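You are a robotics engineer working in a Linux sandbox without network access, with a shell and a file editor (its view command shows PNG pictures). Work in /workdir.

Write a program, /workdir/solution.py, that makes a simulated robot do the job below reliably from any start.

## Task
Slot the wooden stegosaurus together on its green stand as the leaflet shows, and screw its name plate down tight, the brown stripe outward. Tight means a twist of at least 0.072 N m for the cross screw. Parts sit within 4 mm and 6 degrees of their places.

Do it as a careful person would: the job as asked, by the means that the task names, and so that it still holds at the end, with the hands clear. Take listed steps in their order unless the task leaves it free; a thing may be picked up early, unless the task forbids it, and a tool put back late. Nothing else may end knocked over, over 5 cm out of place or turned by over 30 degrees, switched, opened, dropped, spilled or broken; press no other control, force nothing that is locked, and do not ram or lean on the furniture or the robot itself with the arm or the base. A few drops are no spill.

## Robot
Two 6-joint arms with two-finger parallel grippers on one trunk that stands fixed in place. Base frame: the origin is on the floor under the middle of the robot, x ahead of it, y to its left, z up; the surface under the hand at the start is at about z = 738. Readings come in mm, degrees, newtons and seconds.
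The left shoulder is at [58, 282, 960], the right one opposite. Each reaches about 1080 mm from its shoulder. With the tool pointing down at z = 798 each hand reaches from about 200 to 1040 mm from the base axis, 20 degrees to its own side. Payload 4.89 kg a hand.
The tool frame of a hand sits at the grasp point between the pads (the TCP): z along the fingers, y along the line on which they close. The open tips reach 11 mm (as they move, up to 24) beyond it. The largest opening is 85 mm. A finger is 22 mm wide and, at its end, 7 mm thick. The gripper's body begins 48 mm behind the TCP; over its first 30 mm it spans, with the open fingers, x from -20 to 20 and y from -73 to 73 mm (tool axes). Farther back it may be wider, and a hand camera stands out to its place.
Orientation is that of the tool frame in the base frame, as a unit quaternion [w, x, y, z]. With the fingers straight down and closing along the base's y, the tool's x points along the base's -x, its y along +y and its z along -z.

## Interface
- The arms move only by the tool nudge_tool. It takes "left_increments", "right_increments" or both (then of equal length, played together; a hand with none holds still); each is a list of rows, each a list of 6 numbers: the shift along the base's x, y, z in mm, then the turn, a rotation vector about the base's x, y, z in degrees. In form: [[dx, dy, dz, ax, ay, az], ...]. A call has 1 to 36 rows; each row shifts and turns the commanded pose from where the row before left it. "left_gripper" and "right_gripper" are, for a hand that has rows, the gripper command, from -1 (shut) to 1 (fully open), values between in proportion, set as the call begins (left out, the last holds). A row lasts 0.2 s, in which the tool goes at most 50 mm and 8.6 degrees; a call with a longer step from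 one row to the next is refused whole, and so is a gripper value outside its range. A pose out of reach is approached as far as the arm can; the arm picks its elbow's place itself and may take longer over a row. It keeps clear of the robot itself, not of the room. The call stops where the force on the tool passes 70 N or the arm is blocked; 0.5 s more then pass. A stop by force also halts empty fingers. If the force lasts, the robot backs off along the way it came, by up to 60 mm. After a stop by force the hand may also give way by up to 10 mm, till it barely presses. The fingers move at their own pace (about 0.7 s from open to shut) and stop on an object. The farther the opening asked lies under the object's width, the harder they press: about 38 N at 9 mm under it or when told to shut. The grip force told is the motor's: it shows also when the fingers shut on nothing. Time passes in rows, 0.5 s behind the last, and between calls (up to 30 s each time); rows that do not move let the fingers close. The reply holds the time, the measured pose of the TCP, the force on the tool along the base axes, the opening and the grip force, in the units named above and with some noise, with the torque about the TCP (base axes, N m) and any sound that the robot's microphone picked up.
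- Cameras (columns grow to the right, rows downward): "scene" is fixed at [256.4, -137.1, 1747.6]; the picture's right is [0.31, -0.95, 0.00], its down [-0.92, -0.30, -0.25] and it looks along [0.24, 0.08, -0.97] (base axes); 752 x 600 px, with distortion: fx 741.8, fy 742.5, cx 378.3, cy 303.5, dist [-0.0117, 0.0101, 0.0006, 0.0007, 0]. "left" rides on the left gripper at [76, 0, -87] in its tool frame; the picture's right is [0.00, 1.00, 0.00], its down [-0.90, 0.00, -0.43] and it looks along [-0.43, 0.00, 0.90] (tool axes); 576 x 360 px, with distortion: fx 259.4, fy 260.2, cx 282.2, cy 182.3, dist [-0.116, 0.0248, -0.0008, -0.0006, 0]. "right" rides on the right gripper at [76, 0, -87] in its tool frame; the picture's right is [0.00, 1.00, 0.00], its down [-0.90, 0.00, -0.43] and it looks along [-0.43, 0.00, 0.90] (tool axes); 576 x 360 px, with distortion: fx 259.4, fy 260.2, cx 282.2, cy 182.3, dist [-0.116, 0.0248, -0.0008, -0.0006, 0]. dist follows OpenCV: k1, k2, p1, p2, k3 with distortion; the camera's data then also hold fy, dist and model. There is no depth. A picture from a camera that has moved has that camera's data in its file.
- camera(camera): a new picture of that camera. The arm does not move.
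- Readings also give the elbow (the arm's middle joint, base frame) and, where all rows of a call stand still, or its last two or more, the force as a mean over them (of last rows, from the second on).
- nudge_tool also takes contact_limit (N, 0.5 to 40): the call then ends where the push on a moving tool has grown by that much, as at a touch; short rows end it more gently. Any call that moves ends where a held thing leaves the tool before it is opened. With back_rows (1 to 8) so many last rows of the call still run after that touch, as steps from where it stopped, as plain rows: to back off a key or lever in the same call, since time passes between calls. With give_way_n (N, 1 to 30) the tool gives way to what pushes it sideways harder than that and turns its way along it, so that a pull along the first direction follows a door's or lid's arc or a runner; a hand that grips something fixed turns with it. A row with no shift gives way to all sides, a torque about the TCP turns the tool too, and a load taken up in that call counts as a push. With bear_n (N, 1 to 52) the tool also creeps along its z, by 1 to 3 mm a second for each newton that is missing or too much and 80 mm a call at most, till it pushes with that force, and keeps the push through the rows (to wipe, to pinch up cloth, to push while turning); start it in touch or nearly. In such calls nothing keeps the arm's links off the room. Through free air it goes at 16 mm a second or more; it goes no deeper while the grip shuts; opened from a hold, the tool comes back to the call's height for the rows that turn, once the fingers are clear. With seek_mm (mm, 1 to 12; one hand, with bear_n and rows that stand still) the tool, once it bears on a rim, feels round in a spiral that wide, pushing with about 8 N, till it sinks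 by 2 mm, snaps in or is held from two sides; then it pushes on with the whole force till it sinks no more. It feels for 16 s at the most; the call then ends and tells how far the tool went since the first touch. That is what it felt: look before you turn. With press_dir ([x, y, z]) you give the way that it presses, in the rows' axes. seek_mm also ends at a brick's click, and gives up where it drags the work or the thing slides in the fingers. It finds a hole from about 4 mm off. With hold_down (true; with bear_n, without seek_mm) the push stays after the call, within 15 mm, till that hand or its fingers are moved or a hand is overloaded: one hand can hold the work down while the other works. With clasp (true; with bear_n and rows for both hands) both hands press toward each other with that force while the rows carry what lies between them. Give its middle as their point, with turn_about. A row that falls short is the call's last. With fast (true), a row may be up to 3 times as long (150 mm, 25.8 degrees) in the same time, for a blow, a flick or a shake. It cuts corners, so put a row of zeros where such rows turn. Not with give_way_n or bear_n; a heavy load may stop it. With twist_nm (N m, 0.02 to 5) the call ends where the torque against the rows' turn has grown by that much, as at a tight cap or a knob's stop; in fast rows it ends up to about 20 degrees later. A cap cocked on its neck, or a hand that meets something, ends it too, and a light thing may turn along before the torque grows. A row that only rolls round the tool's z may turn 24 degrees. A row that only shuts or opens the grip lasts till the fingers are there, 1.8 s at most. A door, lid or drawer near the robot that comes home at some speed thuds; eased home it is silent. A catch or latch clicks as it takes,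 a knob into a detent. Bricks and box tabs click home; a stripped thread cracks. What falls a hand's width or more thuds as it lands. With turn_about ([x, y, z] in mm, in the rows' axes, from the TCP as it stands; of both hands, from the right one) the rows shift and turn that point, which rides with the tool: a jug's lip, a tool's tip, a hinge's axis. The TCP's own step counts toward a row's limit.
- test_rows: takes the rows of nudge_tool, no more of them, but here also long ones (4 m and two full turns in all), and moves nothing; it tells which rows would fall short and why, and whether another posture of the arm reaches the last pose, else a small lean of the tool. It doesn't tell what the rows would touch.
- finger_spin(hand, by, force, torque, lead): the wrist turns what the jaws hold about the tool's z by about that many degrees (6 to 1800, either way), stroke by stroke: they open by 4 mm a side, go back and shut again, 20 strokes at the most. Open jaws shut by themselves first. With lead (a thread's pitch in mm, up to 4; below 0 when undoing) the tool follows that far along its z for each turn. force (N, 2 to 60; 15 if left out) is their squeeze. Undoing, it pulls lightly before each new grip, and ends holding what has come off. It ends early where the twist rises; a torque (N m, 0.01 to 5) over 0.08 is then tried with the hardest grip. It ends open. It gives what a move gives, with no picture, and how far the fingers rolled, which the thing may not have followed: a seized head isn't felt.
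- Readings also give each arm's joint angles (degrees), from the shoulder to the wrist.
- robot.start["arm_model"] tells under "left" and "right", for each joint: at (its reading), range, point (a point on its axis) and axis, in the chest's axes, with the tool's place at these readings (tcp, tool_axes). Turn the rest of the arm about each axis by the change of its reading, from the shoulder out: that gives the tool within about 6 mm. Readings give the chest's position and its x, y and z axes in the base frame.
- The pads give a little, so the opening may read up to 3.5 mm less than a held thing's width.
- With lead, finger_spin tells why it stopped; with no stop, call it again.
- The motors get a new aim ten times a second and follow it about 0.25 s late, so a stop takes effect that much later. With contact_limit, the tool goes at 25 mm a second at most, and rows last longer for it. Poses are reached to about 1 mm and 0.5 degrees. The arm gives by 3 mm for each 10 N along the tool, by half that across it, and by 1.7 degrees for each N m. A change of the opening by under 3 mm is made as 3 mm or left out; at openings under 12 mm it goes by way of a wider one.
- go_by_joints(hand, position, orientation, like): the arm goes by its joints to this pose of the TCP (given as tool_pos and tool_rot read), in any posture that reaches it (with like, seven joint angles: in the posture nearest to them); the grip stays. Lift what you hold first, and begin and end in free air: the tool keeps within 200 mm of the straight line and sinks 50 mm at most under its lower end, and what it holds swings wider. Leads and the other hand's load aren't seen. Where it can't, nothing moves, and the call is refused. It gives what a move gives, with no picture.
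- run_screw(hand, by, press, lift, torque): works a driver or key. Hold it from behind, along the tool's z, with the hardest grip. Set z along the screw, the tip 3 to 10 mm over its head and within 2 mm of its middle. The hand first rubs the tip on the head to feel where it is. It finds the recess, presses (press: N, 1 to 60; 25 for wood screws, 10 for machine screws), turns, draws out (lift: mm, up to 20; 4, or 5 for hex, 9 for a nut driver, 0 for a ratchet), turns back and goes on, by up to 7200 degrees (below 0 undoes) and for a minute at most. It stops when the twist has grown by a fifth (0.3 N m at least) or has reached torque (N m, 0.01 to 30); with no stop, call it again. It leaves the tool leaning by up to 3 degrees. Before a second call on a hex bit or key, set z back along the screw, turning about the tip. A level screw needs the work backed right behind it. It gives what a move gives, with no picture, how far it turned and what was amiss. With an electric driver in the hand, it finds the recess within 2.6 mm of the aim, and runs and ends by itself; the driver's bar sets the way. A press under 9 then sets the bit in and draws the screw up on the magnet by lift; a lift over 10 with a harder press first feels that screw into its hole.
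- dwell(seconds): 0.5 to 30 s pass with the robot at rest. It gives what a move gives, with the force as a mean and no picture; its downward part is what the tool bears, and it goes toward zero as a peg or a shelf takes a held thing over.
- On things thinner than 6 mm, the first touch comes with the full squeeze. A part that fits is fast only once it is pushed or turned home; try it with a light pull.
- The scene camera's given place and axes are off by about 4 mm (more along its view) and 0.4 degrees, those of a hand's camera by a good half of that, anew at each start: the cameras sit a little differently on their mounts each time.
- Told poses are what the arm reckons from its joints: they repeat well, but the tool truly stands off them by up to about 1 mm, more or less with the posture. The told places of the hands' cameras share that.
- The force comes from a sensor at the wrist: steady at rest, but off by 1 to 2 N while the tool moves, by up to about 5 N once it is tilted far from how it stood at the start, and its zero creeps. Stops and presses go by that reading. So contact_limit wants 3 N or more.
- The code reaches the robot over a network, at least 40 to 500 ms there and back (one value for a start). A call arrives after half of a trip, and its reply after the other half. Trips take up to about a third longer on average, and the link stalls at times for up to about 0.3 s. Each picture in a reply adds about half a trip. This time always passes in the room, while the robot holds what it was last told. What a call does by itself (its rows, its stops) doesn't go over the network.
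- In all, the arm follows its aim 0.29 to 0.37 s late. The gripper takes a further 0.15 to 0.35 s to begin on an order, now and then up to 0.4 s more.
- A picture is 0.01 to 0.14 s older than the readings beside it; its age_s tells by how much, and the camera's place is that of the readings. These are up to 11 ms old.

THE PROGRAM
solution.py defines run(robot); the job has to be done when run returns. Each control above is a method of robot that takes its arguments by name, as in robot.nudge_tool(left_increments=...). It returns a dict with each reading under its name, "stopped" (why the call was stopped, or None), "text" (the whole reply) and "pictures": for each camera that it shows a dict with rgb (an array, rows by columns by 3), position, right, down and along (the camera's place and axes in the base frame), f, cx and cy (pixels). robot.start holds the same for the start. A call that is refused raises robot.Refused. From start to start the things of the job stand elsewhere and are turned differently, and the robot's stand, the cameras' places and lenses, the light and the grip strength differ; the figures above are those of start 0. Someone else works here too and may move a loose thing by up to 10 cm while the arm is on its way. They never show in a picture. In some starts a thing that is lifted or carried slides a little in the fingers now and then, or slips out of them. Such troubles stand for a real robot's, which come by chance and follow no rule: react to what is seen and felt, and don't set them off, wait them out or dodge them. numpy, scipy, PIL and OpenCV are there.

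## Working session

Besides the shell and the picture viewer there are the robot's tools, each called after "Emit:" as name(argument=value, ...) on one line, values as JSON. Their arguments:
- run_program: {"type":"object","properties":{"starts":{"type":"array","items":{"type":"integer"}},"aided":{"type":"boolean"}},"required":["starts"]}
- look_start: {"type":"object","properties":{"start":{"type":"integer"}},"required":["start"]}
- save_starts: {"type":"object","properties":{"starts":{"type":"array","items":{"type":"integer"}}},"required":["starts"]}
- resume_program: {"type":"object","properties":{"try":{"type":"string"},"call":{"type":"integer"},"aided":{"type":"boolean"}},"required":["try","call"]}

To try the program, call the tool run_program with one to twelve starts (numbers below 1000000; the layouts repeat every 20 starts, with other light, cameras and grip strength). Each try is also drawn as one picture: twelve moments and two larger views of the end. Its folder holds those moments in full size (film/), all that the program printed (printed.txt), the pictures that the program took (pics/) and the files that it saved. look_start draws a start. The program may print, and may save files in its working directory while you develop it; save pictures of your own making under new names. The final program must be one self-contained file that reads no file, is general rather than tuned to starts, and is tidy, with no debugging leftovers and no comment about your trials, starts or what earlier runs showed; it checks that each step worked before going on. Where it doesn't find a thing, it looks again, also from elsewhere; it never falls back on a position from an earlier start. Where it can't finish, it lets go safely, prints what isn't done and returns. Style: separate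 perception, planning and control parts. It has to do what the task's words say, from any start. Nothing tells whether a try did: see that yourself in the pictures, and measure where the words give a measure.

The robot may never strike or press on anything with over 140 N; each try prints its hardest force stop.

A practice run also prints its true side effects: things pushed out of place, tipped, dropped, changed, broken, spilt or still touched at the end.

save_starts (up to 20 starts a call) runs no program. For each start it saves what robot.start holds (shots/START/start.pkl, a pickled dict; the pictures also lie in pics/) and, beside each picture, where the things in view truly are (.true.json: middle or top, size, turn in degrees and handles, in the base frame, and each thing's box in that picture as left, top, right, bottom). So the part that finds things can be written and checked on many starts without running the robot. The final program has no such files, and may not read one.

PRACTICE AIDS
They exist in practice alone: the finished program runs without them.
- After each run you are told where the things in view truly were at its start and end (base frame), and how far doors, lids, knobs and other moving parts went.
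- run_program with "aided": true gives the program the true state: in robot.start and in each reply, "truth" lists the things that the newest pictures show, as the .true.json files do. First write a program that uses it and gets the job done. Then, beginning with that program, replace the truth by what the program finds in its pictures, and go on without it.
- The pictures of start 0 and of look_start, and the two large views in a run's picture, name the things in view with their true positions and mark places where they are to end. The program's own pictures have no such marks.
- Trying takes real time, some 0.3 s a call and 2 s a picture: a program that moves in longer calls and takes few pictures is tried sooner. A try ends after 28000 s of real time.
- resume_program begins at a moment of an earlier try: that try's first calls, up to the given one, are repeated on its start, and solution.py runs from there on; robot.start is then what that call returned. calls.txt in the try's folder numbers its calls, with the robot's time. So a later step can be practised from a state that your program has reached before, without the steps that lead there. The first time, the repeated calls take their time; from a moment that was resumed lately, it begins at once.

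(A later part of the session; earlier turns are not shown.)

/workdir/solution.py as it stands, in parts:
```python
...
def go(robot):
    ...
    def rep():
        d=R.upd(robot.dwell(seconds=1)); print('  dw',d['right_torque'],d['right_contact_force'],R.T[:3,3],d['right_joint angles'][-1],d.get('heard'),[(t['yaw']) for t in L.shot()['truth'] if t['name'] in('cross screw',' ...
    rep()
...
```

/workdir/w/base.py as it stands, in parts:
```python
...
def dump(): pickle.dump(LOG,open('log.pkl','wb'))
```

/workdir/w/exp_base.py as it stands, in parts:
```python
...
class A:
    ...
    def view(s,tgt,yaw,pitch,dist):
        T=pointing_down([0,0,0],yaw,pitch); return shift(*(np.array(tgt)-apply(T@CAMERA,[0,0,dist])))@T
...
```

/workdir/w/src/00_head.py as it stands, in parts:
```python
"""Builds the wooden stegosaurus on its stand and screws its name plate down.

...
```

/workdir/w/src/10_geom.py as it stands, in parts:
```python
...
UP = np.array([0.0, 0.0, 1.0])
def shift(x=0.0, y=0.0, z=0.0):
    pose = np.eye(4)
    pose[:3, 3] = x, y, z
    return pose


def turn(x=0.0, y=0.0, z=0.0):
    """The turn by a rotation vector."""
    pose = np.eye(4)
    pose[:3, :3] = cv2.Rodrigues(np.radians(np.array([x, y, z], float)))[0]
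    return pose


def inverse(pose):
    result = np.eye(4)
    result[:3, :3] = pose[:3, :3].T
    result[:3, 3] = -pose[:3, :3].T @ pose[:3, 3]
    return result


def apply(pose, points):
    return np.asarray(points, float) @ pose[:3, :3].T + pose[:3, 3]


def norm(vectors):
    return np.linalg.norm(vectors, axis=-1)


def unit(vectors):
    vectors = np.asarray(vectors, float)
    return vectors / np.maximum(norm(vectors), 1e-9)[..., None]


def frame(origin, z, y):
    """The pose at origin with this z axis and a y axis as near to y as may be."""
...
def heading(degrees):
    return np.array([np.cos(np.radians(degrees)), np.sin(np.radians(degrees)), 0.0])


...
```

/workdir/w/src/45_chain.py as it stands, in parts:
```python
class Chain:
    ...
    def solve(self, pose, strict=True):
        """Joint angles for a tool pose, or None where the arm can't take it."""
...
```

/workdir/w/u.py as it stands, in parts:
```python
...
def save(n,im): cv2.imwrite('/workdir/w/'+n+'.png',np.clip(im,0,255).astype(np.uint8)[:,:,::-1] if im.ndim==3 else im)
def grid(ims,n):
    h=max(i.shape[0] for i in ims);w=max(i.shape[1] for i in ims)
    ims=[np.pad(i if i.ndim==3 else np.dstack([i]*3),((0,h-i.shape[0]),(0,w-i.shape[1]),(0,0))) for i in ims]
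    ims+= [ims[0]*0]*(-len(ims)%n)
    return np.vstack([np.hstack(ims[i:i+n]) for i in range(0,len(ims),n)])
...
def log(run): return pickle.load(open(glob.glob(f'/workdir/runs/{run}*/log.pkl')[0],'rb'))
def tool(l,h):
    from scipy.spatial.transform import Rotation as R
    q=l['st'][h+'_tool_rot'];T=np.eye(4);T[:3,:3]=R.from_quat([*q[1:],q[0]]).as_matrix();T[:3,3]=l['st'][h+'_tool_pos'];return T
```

```bash
cd /workdir/w
cat > src/20_shapes.py <<'E'

# ======================================================================================
# Shapes: what the kit's parts, their holders and the hands look like
# ======================================================================================

# Hue, half of its range, and the range of saturation, in a white-balanced picture.
COLOURS = {
    "green": (100, 25, 0.25, 1.0),
    "teal": (168, 20, 0.28, 1.0),
    "blue": (214, 16, 0.40, 1.0),
    "purple": (272, 24, 0.25, 1.0),
    "red": (2, 10, 0.48, 1.0),
    "orange": (24, 8, 0.70, 1.0),
    "yellow": (49, 9, 0.60, 1.0),
    "ply": (37, 9, 0.25, 0.70),
    "beech": (28, 8, 0.38, 0.78),
    "cap": (19, 8, 0.52, 1.0),
    "cream": (40, 22, 0.08, 0.36),
}
BOARD = 5.0
NOTCH_WIDTH, NOTCH_DEPTH = 5.5, 12.0
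ACROSS = frame([0, 0, 0], [1, 0, 0], UP)
ALONG = frame([0, 0, 0], [0, -1, 0], UP)


def rectangle(length, width, x=0.0, y=0.0, radius=0.0):
    corners = []
    for quarter, (sx, sy) in enumerate(((1, 1), (-1, 1), (-1, -1), (1, -1))):
        middle = np.array([x + sx * (length / 2 - radius), y + sy * (width / 2 - radius)])
        for angle in np.linspace(0, 90, 5 if radius else 1):
            corners.append(middle + radius * heading(90 * quarter + angle)[:2])
    return np.array(corners)


def circle(diameter, x=0.0, y=0.0, sides=16):
    return np.array([heading(360 * i / sides)[:2] * diameter / 2 + (x, y) for i in range(sides)])


def mirrored(half):
    return np.array(list(half) + [(-x, y) for x, y in half[::-1] if x], float)


def counterclockwise(outline):
    outline = np.asarray(outline, float)
    return outline if cv2.contourArea(outline.astype(np.float32), True) > 0 else outline[::-1]


class Block:
    """A box, or what an outline with holes cuts out of it along its z axis."""

    CELL = 0.25

    def __init__(self, pose, low, high, outlines=None):
        self.pose, self.low, self.high = pose, np.array(low, float), np.array(high, float)
        self.mask = None
        if outlines is not None:
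            columns, rows = np.ceil((self.high - self.low)[:2] / self.CELL).astype(int) + 1
            mask = np.zeros((rows, columns), np.uint8)
            cv2.fillPoly(mask, [np.int32(np.round((o - self.low[:2]) / self.CELL)) for o in outlines], 1)
            self.mask = cv2.erode(mask, np.ones((3, 3), np.uint8), borderValue=0) > 0

    def covers(self, local):
        cells = np.round((local[..., :2] - self.low[:2]) / self.CELL).astype(int)
        cells = np.clip(cells, 0, np.array(self.mask.shape[::-1]) - 1)
        return self.mask[cells[..., 1], cells[..., 0]]

    def hides(self, points, eye, margin=-0.2):
        """Which of the points it hides from the eye, when it is larger by the margin."""
        back = inverse(self.pose)
        starts = apply(back, points)
        rays = apply(back, eye) - starts
        rays[np.abs(rays) < 1e-9] = 1e-9
        a, b = (self.low - margin - starts) / rays, (self.high + margin - starts) / rays
        enter, leave = np.maximum(np.minimum(a, b).max(1), 0), np.minimum(np.maximum(a, b).min(1), 1)
        hit = enter < leave
        if self.mask is not None and hit.any():
            shares = enter[hit, None] + (leave - enter)[hit, None] * np.linspace(0.05, 1, 16)
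            hit[hit] = self.covers(starts[hit, None] + shares[..., None] * rays[hit, None]).any(1)
        return hit

    def distance(self, points):
        local = apply(inverse(self.pose), points)
        beyond = np.maximum(self.low - local, local - self.high)
        return norm(np.maximum(beyond, 0)) + np.minimum(beyond.max(1), 0)

    def skin(self, spacing):
        """Points all over its surface."""
        ticks = [np.linspace(a, b, int(np.ceil((b - a) / spacing)) + 1) for a, b in zip(self.low, self.high)]
        points = np.stack(np.meshgrid(*ticks), -1).reshape(-1, 3)
        points = points[((points == self.low) | (points == self.high)).any(1)]
        return apply(self.pose, points if self.mask is None else points[self.covers(points)])


class Shape:
    """A rigid thing: blocks that fill it, and samples along its edges to match with pictures."""

    def __init__(self, colour=None, spacing=2.5):
        self.colour, self.spacing = colour, spacing
        self.blocks, self._samples = [], []

    def edge(self, pose, start, end, left, right, sharp=True, tinted=True):
        """An edge between two faces with these normals; one that isn't sharp shows only in outline."""
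        start, end = np.asarray(start, float), np.asarray(end, float)
        count = max(1, round(float(norm(end - start)) / self.spacing))
        axes = np.array([unit(end - start), left, right]) @ pose[:3, :3].T
        for i in range(count):
            point = apply(pose, start + (end - start) * (i + 0.5) / count)
            self._samples.append(np.r_[point, axes.ravel(), sharp, tinted])

    def prism(self, outline, bottom, top, pose=np.eye(4), holes=()):
        loops = [counterclockwise(outline)] + [counterclockwise(hole)[::-1] for hole in holes]
        self.blocks.append(Block(pose, [*loops[0].min(0), bottom], [*loops[0].max(0), top], loops))
        for loop in loops:
            ahead = np.roll(loop, -1, 0)
            normals = unit(np.c_[(ahead - loop)[:, ::-1] * (1, -1), np.zeros(len(loop))])
            for a, b, normal, before in zip(loop, ahead, normals, np.roll(normals, 1, 0)):
                self.edge(pose, [*a, top], [*b, top], UP, normal)
                self.edge(pose, [*a, bottom], [*b, bottom], -UP, normal)
                if np.cross(before, normal)[2] > 0:
                    self.edge(pose, [*a, bottom], [*a, top], before, normal, before @ normal < 0.7)
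        return self

    def turned(self, section, profile, tinted=lambda z: True):
        """A smooth body round the z axis: its section, scaled by each (z, scale) of the profile."""
        rings = np.array([np.c_[section * scale, np.full(len(section), z)] for z, scale in profile])
        ahead = np.roll(rings, -1, 1)
        sides = unit(np.cross(ahead[:-1] - rings[:-1], rings[1:] - rings[:-1]))
        faces = np.concatenate([np.broadcast_to(-UP, sides[:1].shape), sides, np.broadcast_to(UP, sides[:1].shape)])
        for i, j in np.ndindex(rings.shape[:2]):
            z = profile[i][0]
            sharp = faces[i, j] @ faces[i + 1, j] < 0.5 or tinted(z - 0.1) != tinted(z + 0.1)
            self.edge(np.eye(4), rings[i, j], ahead[i, j], faces[i, j], faces[i + 1, j], sharp, tinted(z))
            if i < len(sides):
                self.edge(np.eye(4), rings[i, j], rings[i + 1, j], sides[i, j - 1], sides[i, j], False, tinted(z + 0.1))
        for (bottom, a), (top, b) in zip(profile, profile[1:]):
            if top > bottom + 0.5:
                inner = section * min(a, b)
                self.blocks.append(Block(np.eye(4), [*inner.min(0), bottom], [*inner.max(0), top], [inner]))
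        return self

    def mark(self, outline, z, pose=np.eye(4)):
        """An outline that is drawn on a face, or the rim of a blind hole in it."""
        for a, b in zip(outline, np.roll(outline, -1, 0)):
            self.edge(pose, [*a, z], [*b, z], UP, UP)
        return self

    def done(self):
        samples = np.array(self._samples)
        self.points, self.tangents, self.left, self.right = np.split(samples[:, :12], 4, axis=1)
        self.sharp, self.tinted = samples[:, 12] > 0, samples[:, 13] > 0
        self.box = Block(np.eye(4), self.points.min(0), self.points.max(0))
        self.middle = (self.box.low + self.box.high) / 2
        self.radius = float(norm(self.points - self.middle).max())
        self.faces = np.vstack([block.skin(max(2.0, self.radius / 12)) for block in self.blocks])
        cloud = np.vstack([self.points, self.faces])
        self.cloud = cloud[np.unique(np.round(cloud / 4), axis=0, return_index=True)[1]]
        return self


class Body:
    """A shape at a pose."""

    def __init__(self, name, shape, pose):
        self.name, self.shape, self.pose = name, shape, pose

    @property
    def middle(self):
        return apply(self.pose, self.shape.middle)


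def notch(mouth, depth):
    """One side of a notch, from its mouth to its end."""
    half = NOTCH_WIDTH / 2
    return [(half + 1, mouth), (half, mouth + np.sign(depth) * 1.5), (half, mouth + depth)]


def flat_part(colour, half_outline):
    return Shape(colour).prism(mirrored(half_outline), -BOARD / 2, BOARD / 2, ACROSS).done()


def leg_shape(height):
    return flat_part("ply", [(0, height - 28), (8, height - 32), (13, 30), (13, 0), (27, 0), (27, 16), (24, 30),
                             (27, height - 24), (22, height - 7), (12, height), *notch(height, -NOTCH_DEPTH)])


def rib_shape(colour, half, arch, height):
    waist = arch + 23
    return flat_part(colour, [(3, height), (15, waist + 0.4 * (height - waist)), (9, waist), (0.58 * half, arch + 17),
                              (half - 3, arch + 3), (half, 0.55 * arch), (half, 0), (half - 9, 0),
                              (half - 12, 0.7 * arch), (7, arch), *notch(arch, NOTCH_DEPTH)])


BACK_LINE = {-121: 22.5, -110: 26, -90: 42, -64: 59, -32: 72.7, 0: 79, 32: 79.6, 64: 72.5, 96: 59.5, 128: 45.4, 162: 31}
BELLY_LINE = {-135: 0, -110: 2.5, -90: 8, -64: 15.6, -32: 27.5, 0: 33.5, 32: 34.5, 64: 32.4, 96: 25, 128: 17, 162: 22}
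NECK_X, NECK_TOP = -128.0, 41.0


def backbone_shape():
    def notched(line, places, depth):
        outline = []
        for x, z in line.items():
            if x not in places:
                outline.append((x, z))
                continue
            for side in (-1, 1):
                rim = np.interp(x + side * 3.5, list(line), list(line.values()))
                wall = notch(rim, z + depth - rim)[::-side]
                outline += [(x + side * offset, height) for offset, height in wall]
        return outline

    neck = [(NECK_X - 7, NECK_TOP - 1), (NECK_X - 6, NECK_TOP), (NECK_X + 6, NECK_TOP), (NECK_X + 7, NECK_TOP - 1)]
    back = notched(BACK_LINE, (-32, 0, 32, 96, 128), -NOTCH_DEPTH)
    belly = notched(BELLY_LINE, (-64, 64), NOTCH_DEPTH)
    return Shape("ply", 3.0).prism(neck + back + belly[::-1], -BOARD / 2, BOARD / 2, ALONG).done()


def head_shape():
    side = [(23, 2), (21, 0), (-21, 0), (-23, 3), (-23, 10), (-21, 12.5), (-4, 20), (8, 23), (20, 22), (23, 19)]
    shape = Shape("teal", 2.0).prism(side, -11, 11, ALONG)
    return shape.mark(circle(9, 6, 14), 11, ALONG).mark(circle(9, -6, 14), 11, turn(z=180) @ ALONG).done()


STAND_HEIGHT, SLOT_X, SLOT_Y, SLOT_DEPTH = 16.0, 64.0, 17.0, 10.0
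HOLE_X, HOLE_Y, PLATE_HEIGHT = 38.0, -43.0, 4.0


def stand_shape():
    holes = [rectangle(5.5, 54.5, side * SLOT_X, SLOT_Y) for side in (-1, 1)]
    holes += [circle(5.5, side * HOLE_X, HOLE_Y) for side in (-1, 1)]
    return Shape("green", 4.0).prism(rectangle(200, 122, radius=13), -STAND_HEIGHT, 0, holes=holes).done()


def plate_shape():
    shape = Shape("cream").prism(rectangle(96, 22), 0, PLATE_HEIGHT, holes=[circle(6, x) for x in (-HOLE_X, HOLE_X)])
    return shape.mark(rectangle(92, 4, 0, -7.5), PLATE_HEIGHT).done()


SCREW_LENGTH, SHANK_LENGTH, SCREW_HEAD = 16.0, 12.0, 9.0
DRIVER_LENGTH = 98.0


def screw_shape():
    profile = [(0, 3.6), (0.7, 4.8), (SHANK_LENGTH, 4.8), (SHANK_LENGTH, SCREW_HEAD), (15, SCREW_HEAD), (SCREW_LENGTH, 7)]
    return Shape(None, 1.0).turned(circle(1), profile).done()


def driver_shape():
    section = circle(2, sides=24)
    section = section / (np.abs(section) ** 3).sum(1, keepdims=True) ** (1 / 3) / 2
    handle = [(43, 23), (46, 27), (52, 25.5), (55, 25.5), (62, 29), (70, 33), (80, 34.4), (88, 33.5), (93, 31), (96.5, 23),
              (DRIVER_LENGTH, 8)]
    shape = Shape("cap", 2.0).turned(section, handle, lambda z: z < 55 or z > 93)
    return shape.turned(circle(1, sides=12), [(0, 1), (4, 5), (43, 5)], lambda z: False).done()


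RACK_PITCH, RACK_FLOOR, DRIVER_HOLE = 46.0, 4.0, (111.0, 0.0, 36.0)


def rack_shape(slots):
    return Shape("beech", 5.0).prism(rectangle(RACK_PITCH * slots - 16, 74, radius=5), 0, 14).done()


def rest_shape():
    shape = Shape("beech", 5.0).prism(rectangle(170, 50), 0, 6)
    return shape.prism(rectangle(12, 22, -SLOT_X), 6, 44).prism(rectangle(12, 22, SLOT_X), 6, 61).done()


def fittings_shape():
    x, _, top = DRIVER_HOLE
    shape = Shape("beech", 5.0).prism(rectangle(90, 46, -91), 0, 4)
    shape.prism(rectangle(6, 38, -120), 4, 23).prism(rectangle(6, 38, -72), 4, 23)
    shape.prism(rectangle(124, 44, 18, radius=4), 0, 17).prism(rectangle(48, 48, x, radius=4), 0, top)
    return shape.mark(circle(7, x), top).done()


def leaflet_shape():
    return Shape(None, 12.0).prism(rectangle(420, 323, 0, 161.5), -2, 0, turn(x=55)).done()


SHAPES = {
    "stand": stand_shape(),
    "name plate": plate_shape(),
    "screw": screw_shape(),
    "screwdriver": driver_shape(),
    "short legs": leg_shape(84.0),
    "tall legs": leg_shape(100.8),
    "backbone": backbone_shape(),
    "red rib": rib_shape("red", 26, 30, 78),
    "orange rib": rib_shape("orange", 29, 40, 98),
    "yellow rib": rib_shape("yellow", 29, 35, 89),
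    "blue rib": rib_shape("blue", 22, 18, 64),
    "tail spikes": flat_part("purple", [(0, 24), (6, 24.5), (22.5, 48), (27, 46), (15, 17), (14, 0), *notch(0, NOTCH_DEPTH)]),
    "head": head_shape(),
    "long rack": rack_shape(4),
    "short rack": rack_shape(3),
    "backbone rest": rest_shape(),
    "fittings stand": fittings_shape(),
    "leaflet": leaflet_shape(),
}

FULL_OPENING, FINGER_WIDTH = 85.0, 22.0


def finger_reach(opening):
    """How far the finger tips stand beyond the TCP: they swing forward as they close."""
    return float(np.sqrt(57.5 ** 2 - (opening / 2 - 5.6) ** 2) - 33.0)


def bar(start, end, width, depth):
    """A block from one point to another, that wide along x and that deep across."""
    start, end = np.asarray(start, float), np.asarray(end, float)
    pose = frame(start, end - start, np.cross(end - start, [1, 1e-3, 0]))
    return Block(pose, [-width / 2, -depth / 2, -depth / 2], [width / 2, depth / 2, norm(end - start) + depth / 2])


def hand_blocks(opening):
    """The gripper in its tool frame: the two pads first, the camera last."""
    tip, inner = finger_reach(opening), opening / 2
    knuckle, heel = (0, inner + 7.6, tip - 44.5), (0, inner + 25.6, tip - 51)
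    crank = (0, np.interp(opening, [0, 22, 50, 85], [54, 60, 64, 64]), np.interp(opening, [0, 85], [-62, -87]))
    finger = [Block(np.eye(4), [-11, inner, tip - 37.5], [11, inner + 7, tip]),
              Block(np.eye(4), [-8, inner + 7, tip - 42], [8, inner + 13, tip - 6]),
              bar(knuckle, heel, 28, 13), bar(knuckle, (0, 13.2, -77.5), 39, 13), bar(heel, crank, 28, 14)]
    blocks = [Block(side @ b.pose, b.low, b.high) for b in finger for side in (np.eye(4), turn(z=180))]
    return blocks + [Block(np.eye(4), [-19, -38, -102], [19, 38, -48]),
                     Block(np.eye(4), [-10, -crank[1], -92], [10, crank[1], crank[2]]),
                     Block(np.eye(4), [-39, -39, -300], [39, 39, -100]),
                     Block(np.eye(4), [-59, -20, -122], [-25, 20, -78]),
                     Block(np.eye(4), [39, -15, -126], [99, 15, -82])]

E
cat > src/30_vision.py <<'E'

# ======================================================================================
# Perception: pictures, and fitting shapes to them
# ======================================================================================

def camera_pose(data):
    return frame(data["position"], data["along"], data["down"])


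def ramp(values, zero, one):
    return np.clip((values - zero) / (one - zero), 0, 1)


def sample(image, pixels):
    """The image's values at an array (rows, columns, 2) of pixel positions."""
    pixels = np.ascontiguousarray(pixels, np.float32)
    parts = [cv2.remap(image, pixels[i:i + 30000], None, cv2.INTER_LINEAR, borderMode=cv2.BORDER_REPLICATE)
             for i in range(0, len(pixels), 30000)]
    return np.concatenate(parts)


class Picture:
    """A white-balanced picture, its camera, and the robot's own blocks that stand in its view."""

    def __init__(self, data, correction=np.eye(4), screens=()):
        self.pose = camera_pose(data) @ correction
        self.focal = np.array([data["f"], data.get("fy", data["f"])], float)
        self.centre = np.array([data["cx"], data["cy"]], float)
        self.lens = np.array(data.get("dist", np.zeros(5)), float)
        self.screens = list(screens)
        self.rgb = self._balanced(np.asarray(data["rgb"], np.float32))
        self.size = np.array(self.rgb.shape[1::-1])
        self._tints = {}

    @staticmethod
    def _balanced(rgb):
        pixels = rgb[::4, ::4].reshape(-1, 3)
        top = pixels.max(1)
        grey = pixels[(top > 50) & (top < 240) & (top - pixels.min(1) < 0.25 * top)]
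        if len(grey) < 100:
            return rgb
        cast = np.median(grey / grey.mean(1, keepdims=True), axis=0)
        return rgb * np.float32(130 / np.median(grey) / cast)

    @property
    def eye(self):
        return self.pose[:3, 3]

    def project(self, points):
        local = (points - self.eye) @ self.pose[:3, :3]
        depth = np.maximum(local[..., 2], 1.0)
        x, y = np.clip(local[..., 0] / depth, -4, 4), np.clip(local[..., 1] / depth, -4, 4)
        k1, k2, p1, p2, k3 = self.lens
        r = x * x + y * y
        gain = 1 + r * (k1 + r * (k2 + r * k3))
        bent = [x * gain + 2 * p1 * x * y + p2 * (r + 2 * x * x), y * gain + p1 * (r + 2 * y * y) + 2 * p2 * x * y]
        return np.stack(bent, -1) * self.focal + self.centre

    def on_level(self, pixels, z):
        """Where the rays through these pixels meet the level z."""
        matrix = np.array([[self.focal[0], 0, self.centre[0]], [0, self.focal[1], self.centre[1]], [0, 0, 1]])
        flat = cv2.undistortPoints(np.asarray(pixels, float).reshape(-1, 1, 2), matrix, self.lens)[:, 0]
        rays = np.c_[flat, np.ones(len(flat))] @ self.pose[:3, :3].T
        return self.eye + rays * ((z - self.eye[2]) / np.minimum(rays[:, 2:], -1e-3))

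    def shows(self, points, bodies=()):
        """Which points are in the frame and hidden neither by the robot nor by these bodies."""
        pixels = self.project(points)
        seen = np.all((pixels > 3) & (pixels < self.size - 4), axis=1)
        for block, margin in self.screens:
            seen[seen] = ~block.hides(points[seen], self.eye, margin)
        rays = unit(points - self.eye)
        for body in bodies:
            near = seen & (norm(np.cross(rays, body.middle - self.eye)) < body.shape.radius)
            if near.any():
                back = inverse(body.pose)
                local, eye = apply(back, points[near]), apply(back, self.eye)
                seen[near] = ~np.any([block.hides(local, eye) for block in body.shape.blocks], axis=0)
        return seen

    def tint(self, colour):
        """For each pixel, from 0 to 1, how well it has this colour."""
        if colour not in self._tints:
            hue, saturation, value = cv2.split(cv2.cvtColor(cv2.GaussianBlur(self.rgb, (0, 0), 0.7), cv2.COLOR_RGB2HSV))
            middle, spread, low, high = COLOURS[colour]
            match = ramp(np.abs((hue - middle + 180) % 360 - 180), spread * 1.3, spread * 0.7) * ramp(value, 12, 28)
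            self._tints[colour] = match * ramp(saturation, low - 0.05, low + 0.05) * ramp(saturation, high + 0.1, high)
        return self._tints[colour]


class Trace:
    """A body's edges as a picture should show them, and what that picture has across each of them."""

    STEP = 0.5

    def __init__(self, body, picture, others, reach):
        shape, rotation = body.shape, body.pose[:3, :3]
        self.body, self.picture = body, picture
        sight = unit(apply(inverse(body.pose), picture.eye) - shape.points)
        left, right = (sight * shape.left).sum(1), (sight * shape.right).sum(1)
        outline = (left > 0) != (right > 0)
        keep = outline | (shape.sharp & (np.minimum(left, right) > 0.15))
        keep &= np.abs((sight * shape.tangents).sum(1)) < 0.985
        keep[keep] = picture.shows(apply(body.pose, shape.points[keep]), {body, *others})
        self.points = apply(body.pose, shape.points[keep])
        if not len(self.points):
            return
        self.outline = outline[keep]
        self.pixels = picture.project(self.points)
        along = unit(picture.project(self.points + 0.1 * shape.tangents[keep] @ rotation.T) - self.pixels)
        outward = picture.project(self.points + 0.1 * (shape.left + shape.right)[keep] @ rotation.T) - self.pixels
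        self.normals = along[:, ::-1] * (1, -1)
        self.normals[(self.normals * outward).sum(1) < 0] *= -1
        self.offsets = np.arange(-np.ceil(reach), np.ceil(reach) + 0.1, self.STEP)
        self._read(along, self.outline & shape.tinted[keep])

    def _read(self, along, tinted):
        across, along = self.normals[:, None], along[:, None]
        line = self.pixels[:, None] + self.offsets[:, None] * across
        inner, outer = ([sample(self.picture.rgb, line + side * across + k * along) for k in (-1.2, 0, 1.2)]
                        for side in (-0.75, 0.75))
        level = (sum(inner) + sum(outer)).mean(2) / 6 + 40
        self.contrast = norm(sum(outer) - sum(inner)) / 3 / level
        sideways = norm(inner[2] + outer[2] - inner[0] - outer[0]) / 3.2 / level
        clean = np.maximum(self.contrast - sideways, 0)
        self.merit = clean / (clean + 0.08)
        if self.body.shape.colour:
            tint = self.picture.tint(self.body.shape.colour)
            inside, outside = sample(tint, line - 1.5 * across), sample(tint, line + 1.5 * across)
            self.merit *= np.where(tinted[:, None], 0.5 + 0.8 * inside - 0.35 * outside, 0.8)

    def pull(self):
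        """For each sample, the pixels that it moves along its normal for a mm along each base axis."""
        moved = self.picture.project(self.points[:, None] + 0.1 * np.eye(3)) - self.pixels[:, None]
        return 10 * (moved * self.normals[:, None]).sum(2)

    def nearest(self, spread):
        """For each sample, the offset of the best edge near it and that edge's merit."""
        c, rows = self.contrast, np.arange(len(self.points))
        peaks = (c[:, 1:-1] >= c[:, :-2]) & (c[:, 1:-1] > c[:, 2:])
        merit = self.merit[:, 1:-1] * peaks
        best = np.argmax(merit * np.exp(-0.5 * (self.offsets[1:-1] / spread) ** 2), axis=1)
        before, at, after = c[rows, best], c[rows, best + 1], c[rows, best + 2]
        between = np.clip(0.5 * (after - before) / np.maximum(2 * at - before - after, 1e-6), -0.5, 0.5)
        return self.offsets[best + 1] + self.STEP * between, merit[rows, best]


def traces_of(bodies, pictures, others, reach):
    traces = [Trace(body, picture, others, reach) for body in bodies for picture in pictures]
    return [trace for trace in traces if len(trace.points)]


class Freedom:
    """Bodies or cameras that a fit may move as one, by about so much along and about each axis.

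    The axes are given in the frame of the first mover; with separately, in each mover's own.
    """

    def __init__(self, movers, spread, axes=np.eye(4), separately=False):
        self.movers, self.axes, self.separately = list(movers), axes, separately
        self.free = np.flatnonzero(spread)
        self.spread = np.array(spread, float)[self.free]

    def _frame(self, mover):
        return (mover if self.separately else self.movers[0]).pose @ self.axes

    def slope(self, trace, pull):
        for mover, sign in ((trace.body, 1), (trace.picture, -1)):
            if mover in self.movers:
                pose = self._frame(mover)
                moment = np.radians(np.cross(trace.points - pose[:3, 3], pull))
                return sign * np.c_[pull @ pose[:3, :3], moment @ pose[:3, :3]][:, self.free] * self.spread
        return np.zeros((len(pull), len(self.free)))

    def move(self, amounts):
        twist = np.zeros(6)
        twist[self.free] = amounts * self.spread
        step = shift(*twist[:3]) @ turn(*twist[3:])
        for mover, pose in [(mover, self._frame(mover)) for mover in self.movers]:
            mover.pose = pose @ step @ inverse(pose) @ mover.pose
            mover.pose = frame(mover.pose[:3, 3], mover.pose[:3, 2], mover.pose[:3, 1])


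class Fit:
    """Moves bodies and cameras, within their freedoms, till the bodies' edges lie on those in the pictures."""

    def __init__(self, bodies, pictures, freedoms, others=()):
        self.bodies, self.pictures, self.freedoms = bodies, pictures, freedoms
        self.others = {*bodies, *others}
        self.moved = np.zeros(sum(len(freedom.free) for freedom in freedoms))

    def _linearised(self, reach):
        traces = traces_of(self.bodies, self.pictures, self.others, reach)
        pulls = [trace.pull() for trace in traces]
        rows = [np.hstack([f.slope(trace, pull) for f in self.freedoms]) for trace, pull in zip(traces, pulls)]
        return traces, np.vstack(rows) if rows else None

    def _move(self, step):
        self.moved += step
        for freedom in self.freedoms:
            freedom.move(step[:len(freedom.free)])
            step = step[len(freedom.free):]

    def search(self, tries=500):
        """Tries moves all over the freedoms' range, then ever nearer to the best ones."""
        traces, slope = self._linearised(1)
        if not traces:
            return self
        reach = float(np.clip(2.5 * np.percentile(norm(slope), 90), 4, 36))
        traces, slope = self._linearised(reach)
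        random = np.random.default_rng(0)
        chosen = random.permutation(len(slope))[:500]
        merit, slope = np.vstack([trace.merit for trace in traces])[chosen].astype(np.float32), slope[chosen]
        merit[:, [0, -1]] = 0
        best, width = np.zeros((1, len(self.moved))), 1.0
        for _ in range(9):
            blur = max(0.8, 0.12 * width * reach)
            smooth = cv2.GaussianBlur(merit, (2 * int(3 * blur) + 1, 1), blur)
            moves = best[random.integers(len(best), size=tries)] + width * random.normal(size=(tries, best.shape[1]))
            moves = np.vstack([best, moves])
            columns = np.clip(np.rint(moves @ slope.T / Trace.STEP).astype(int) + merit.shape[1] // 2, 0, merit.shape[1] - 1)
            scores = smooth[np.arange(len(slope)), columns].mean(1) - 0.002 * ((moves + self.moved) ** 2).sum(1)
            best, width = moves[np.argsort(-scores)[:20]], width * 0.6
        self._move(best[0])
        return self

    def refine(self, spreads=(1.5, 1.0, 0.8)):
        """Least squares on the nearest edges, which are looked for within these spreads (pixels) in turn."""
        for spread in spreads:
            traces, slope = self._linearised(2.5 * spread + 1)
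            if not traces:
                break
            offsets, merit = map(np.concatenate, zip(*[trace.nearest(spread) for trace in traces]))
            step = np.zeros_like(self.moved)
            for _ in range(5):
                weights = merit ** 2 / (1 + ((offsets - slope @ step) / (0.5 * spread)) ** 2) ** 2
                normal = (slope.T * weights) @ slope + np.eye(len(step))
                step = np.linalg.solve(normal, (slope.T * weights) @ offsets - self.moved)
            self._move(step)
        return self


def agreement(body, pictures, others=()):
    """From 0 to about 0.8: how well the pictures bear out the edges that they should show of the body."""
    found = [trace.nearest(1.0) for trace in traces_of([body], pictures, others, 3)]
    if not found:
        return 0.0
    offsets, merit = map(np.concatenate, zip(*found))
    return float((merit * np.exp(-0.5 * (offsets / 0.7) ** 2)).sum() / (len(merit) + 8))

E
cat > lib.py <<'E'
import glob as _g
from u import *
for _f in sorted(_g.glob('/workdir/w/src/*.py')): exec(compile(open(_f).read(),_f,'exec'))
np.set_printoptions(precision=2,suppress=True,linewidth=170)
def mkpic(l,corr=None):
    sc=[]
    for h in('left','right'):
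        T=tool(l,h);B=hand_blocks(l['st'][h+'_width'])
        if h==l['h']:B=B[:-1]
        sc+=[(Block(T@b.pose,b.low,b.high),.3 if i<2 else 2) for i,b in enumerate(B)]
    return Picture(l['pic'],corr[l['h']] if corr else np.eye(4),sc)
def overlay(p,bodies,others=(),k=3,pad=12,maxw=760):
    tr=traces_of(bodies,[p],{*bodies,*others},3)
    if not tr: return np.zeros((10,10,3),np.uint8)
    px=np.vstack([t.pixels for t in tr]);lo=np.maximum(px.min(0)-pad,0).astype(int);hi=np.minimum(px.max(0)+pad,p.size).astype(int)
    k=min(k,maxw/max(hi-lo))
    im=cv2.resize(np.clip(p.rgb,0,255).astype(np.uint8)[lo[1]:hi[1],lo[0]:hi[0]],None,fx=k,fy=k,interpolation=cv2.INTER_CUBIC)
    for t in tr:
        o,m=t.nearest(1.)
        for q,oo,mm in zip(t.pixels,o,m):
            c=(0,255,0) if abs(oo)<.5 and mm>.25 else (255,255,0) if abs(oo)<1 and mm>.25 else (255,0,255)
            x,y=np.round((q-lo+.5)*k-.5).astype(int); im[max(y,0):y+2,max(x,0):x+2]=c
    return im
def pp(T): return '[%.2f %.2f %.2f | %.2f %.2f %.2f]'%(*T[:3,3],*Rotation.from_matrix(T[:3,:3]).as_euler('xyz',degrees=True))
E
cat > t1.py <<'E'
from lib import *
import time
L=log('004');C={}
for h,idx in(('right',range(7)),('left',range(7,14))):
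    P=[mkpic(L[i]) for i in idx];b=Body('s',SHAPES['stand'],shift(439,-73,757)@turn(z=-86));t=time.time()
    f=Fit([b],P,[Freedom([b],[3,3,3,.1,.1,2]),Freedom(P,[2,2,2,.3,.3,.3],separately=True)]).refine((4,3,2,1.5,1,1,.8))
    C[h]=inverse(camera_pose(L[idx[0]]['pic']))@P[0].pose
    print(h,pp(b.pose),pp(C[h]),time.time()-t)
    for p in P:
        c=Body('s',b.shape,b.pose.copy());Fit([c],[p],[Freedom([c],[3,3,3,0,0,2])]).refine();print('  ',pp(inverse(b.pose)@c.pose),'%.2f'%agreement(c,[p]))
pickle.dump(C,open('c6.pkl','wb'))
save('a',grid([overlay(p,[b]) for p in P[:2]],2))
E
python3 t1.py
```

```text
right [438.77 -72.88 757.16 | -0.01 -0.00 -85.56] [-0.49 2.03 -3.31 | 0.29 -0.09 0.12] 0.24022674560546875
   [0.03 -0.14 -0.14 | 0.00 0.00 0.03] 0.76
   [0.06 0.03 -0.13 | 0.00 0.00 0.03] 0.74
   [-0.21 0.12 -0.10 | 0.00 0.00 -0.04] 0.80
   [-0.09 -0.03 0.22 | 0.00 0.00 -0.01] 0.75
   [-0.12 0.03 0.29 | 0.00 0.00 0.02] 0.73
   [0.05 0.08 -0.16 | -0.00 0.00 -0.03] 0.76
   [0.07 -0.02 0.14 | 0.00 0.00 0.02] 0.77
left [438.72 -72.65 756.48 | -0.01 -0.03 -85.62] [-0.01 2.20 0.51 | -0.08 0.10 -0.02] 0.22109436988830566
   [-0.08 -0.00 -0.23 | 0.00 0.00 0.00] 0.71
   [-0.12 0.04 -0.01 | 0.00 0.00 0.00] 0.63
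   [0.09 -0.05 0.11 | 0.00 0.00 0.01] 0.72
   [0.05 0.04 -0.02 | 0.00 0.00 0.04] 0.73
   [-0.15 0.04 0.56 | 0.00 0.00 0.03] 0.65
   [0.08 -0.08 0.10 | 0.00 0.00 -0.03] 0.70
   [0.21 0.02 0.27 | -0.00 0.00 -0.01] 0.70
```

View /workdir/w/a.png

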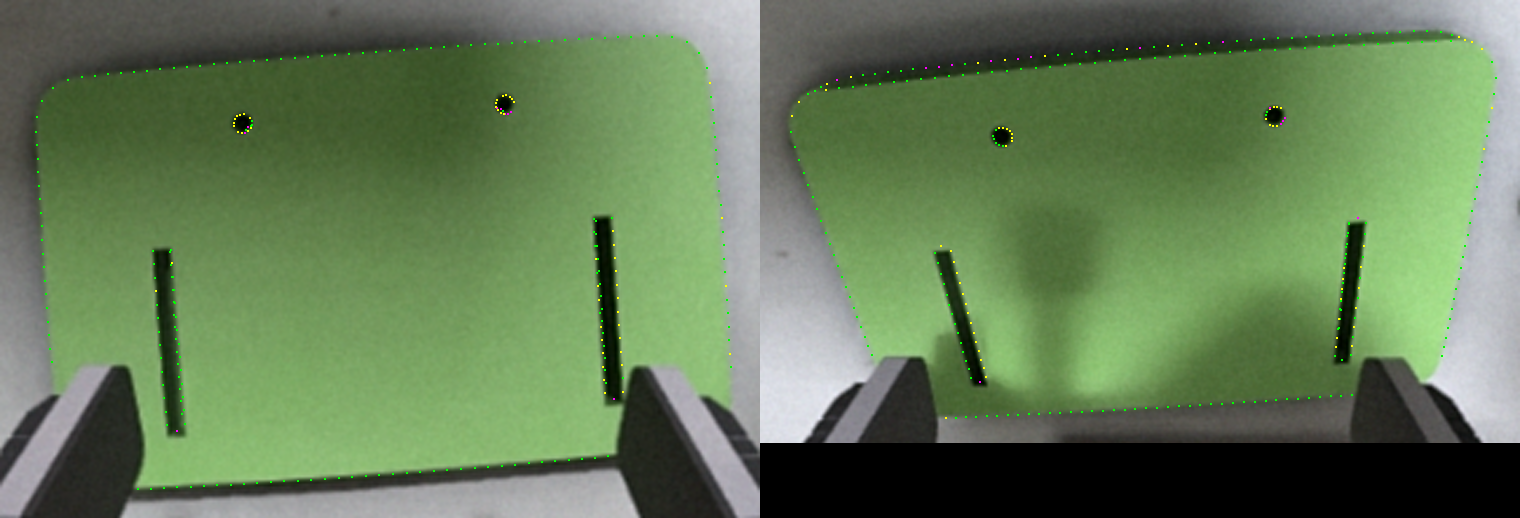

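```bash
cd /workdir; ls; ls w w/src; cat w/src/00_head.py w/src/10_geom.py
```

```text
pics
runs
shots
solution.py
start0
w
w:
a.png
all.txt
b.png
base.py
c6.pkl
exp_base.py
lib.py
mk.sh
sc0.png
sc1.png
sc2.png
sc3.png
sc4.png
src
t1.py
tr.py
u.py

w/src:
00_head.py
10_geom.py
20_shapes.py
30_vision.py
45_chain.py
"""Builds the wooden stegosaurus on its stand and screws its name plate down.

Parts of this file, in order: geometry, shapes, perception, planning, control, the job.
Lengths are in mm, angles in degrees and poses are 4 x 4 matrices in the base frame.
"""
import itertools

import cv2
import numpy as np
from scipy.spatial.transform import Rotation


# ======================================================================================
# Geometry
# ======================================================================================

UP = np.array([0.0, 0.0, 1.0])


def shift(x=0.0, y=0.0, z=0.0):
    pose = np.eye(4)
    pose[:3, 3] = x, y, z
    return pose


def turn(x=0.0, y=0.0, z=0.0):
    """The turn by a rotation vector."""
    pose = np.eye(4)
    pose[:3, :3] = cv2.Rodrigues(np.radians(np.array([x, y, z], float)))[0]
    return pose


def inverse(pose):
    result = np.eye(4)
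    result[:3, :3] = pose[:3, :3].T
    result[:3, 3] = -pose[:3, :3].T @ pose[:3, 3]
    return result


def apply(pose, points):
    return np.asarray(points, float) @ pose[:3, :3].T + pose[:3, 3]


def norm(vectors):
    return np.linalg.norm(vectors, axis=-1)


def unit(vectors):
    vectors = np.asarray(vectors, float)
    return vectors / np.maximum(norm(vectors), 1e-9)[..., None]


def frame(origin, z, y):
    """The pose at origin with this z axis and a y axis as near to y as may be."""
    pose = shift(*origin)
    z = unit(z)
    x = unit(np.cross(y, z))
    pose[:3, :3] = np.c_[x, np.cross(z, x), z]
    return pose


def heading(degrees):
    return np.array([np.cos(np.radians(degrees)), np.sin(np.radians(degrees)), 0.0])


def bearing(vector):
    return float(np.degrees(np.arctan2(vector[1], vector[0])))


def angle_between(a, b):
    return float(np.degrees(np.arccos(np.clip(unit(a) @ unit(b), -1, 1))))


def rotation_between(start, end):
    """The rotation vector, in base axes, that turns one pose into the other."""
    return Rotation.from_matrix(end[:3, :3] @ start[:3, :3].T).as_rotvec(degrees=True)


def gap(a, b):
    """The distance and the angle between two poses."""
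    return float(norm(a[:3, 3] - b[:3, 3])), float(norm(rotation_between(a, b)))


def blend(start, end, share):
    pose = turn(*rotation_between(start, end) * share) @ start
    pose[:3, 3] = start[:3, 3] + share * (end[:3, 3] - start[:3, 3])
    return pose


def raised(pose, height):
    return shift(z=height) @ pose


def pointing_down(position, yaw=0.0, pitch=0.0):
    """A tool pose; yaw is the way its camera faces, and pitch leans the fingers that way."""
    return shift(*position) @ turn(z=yaw) @ turn(y=180 - pitch)
```

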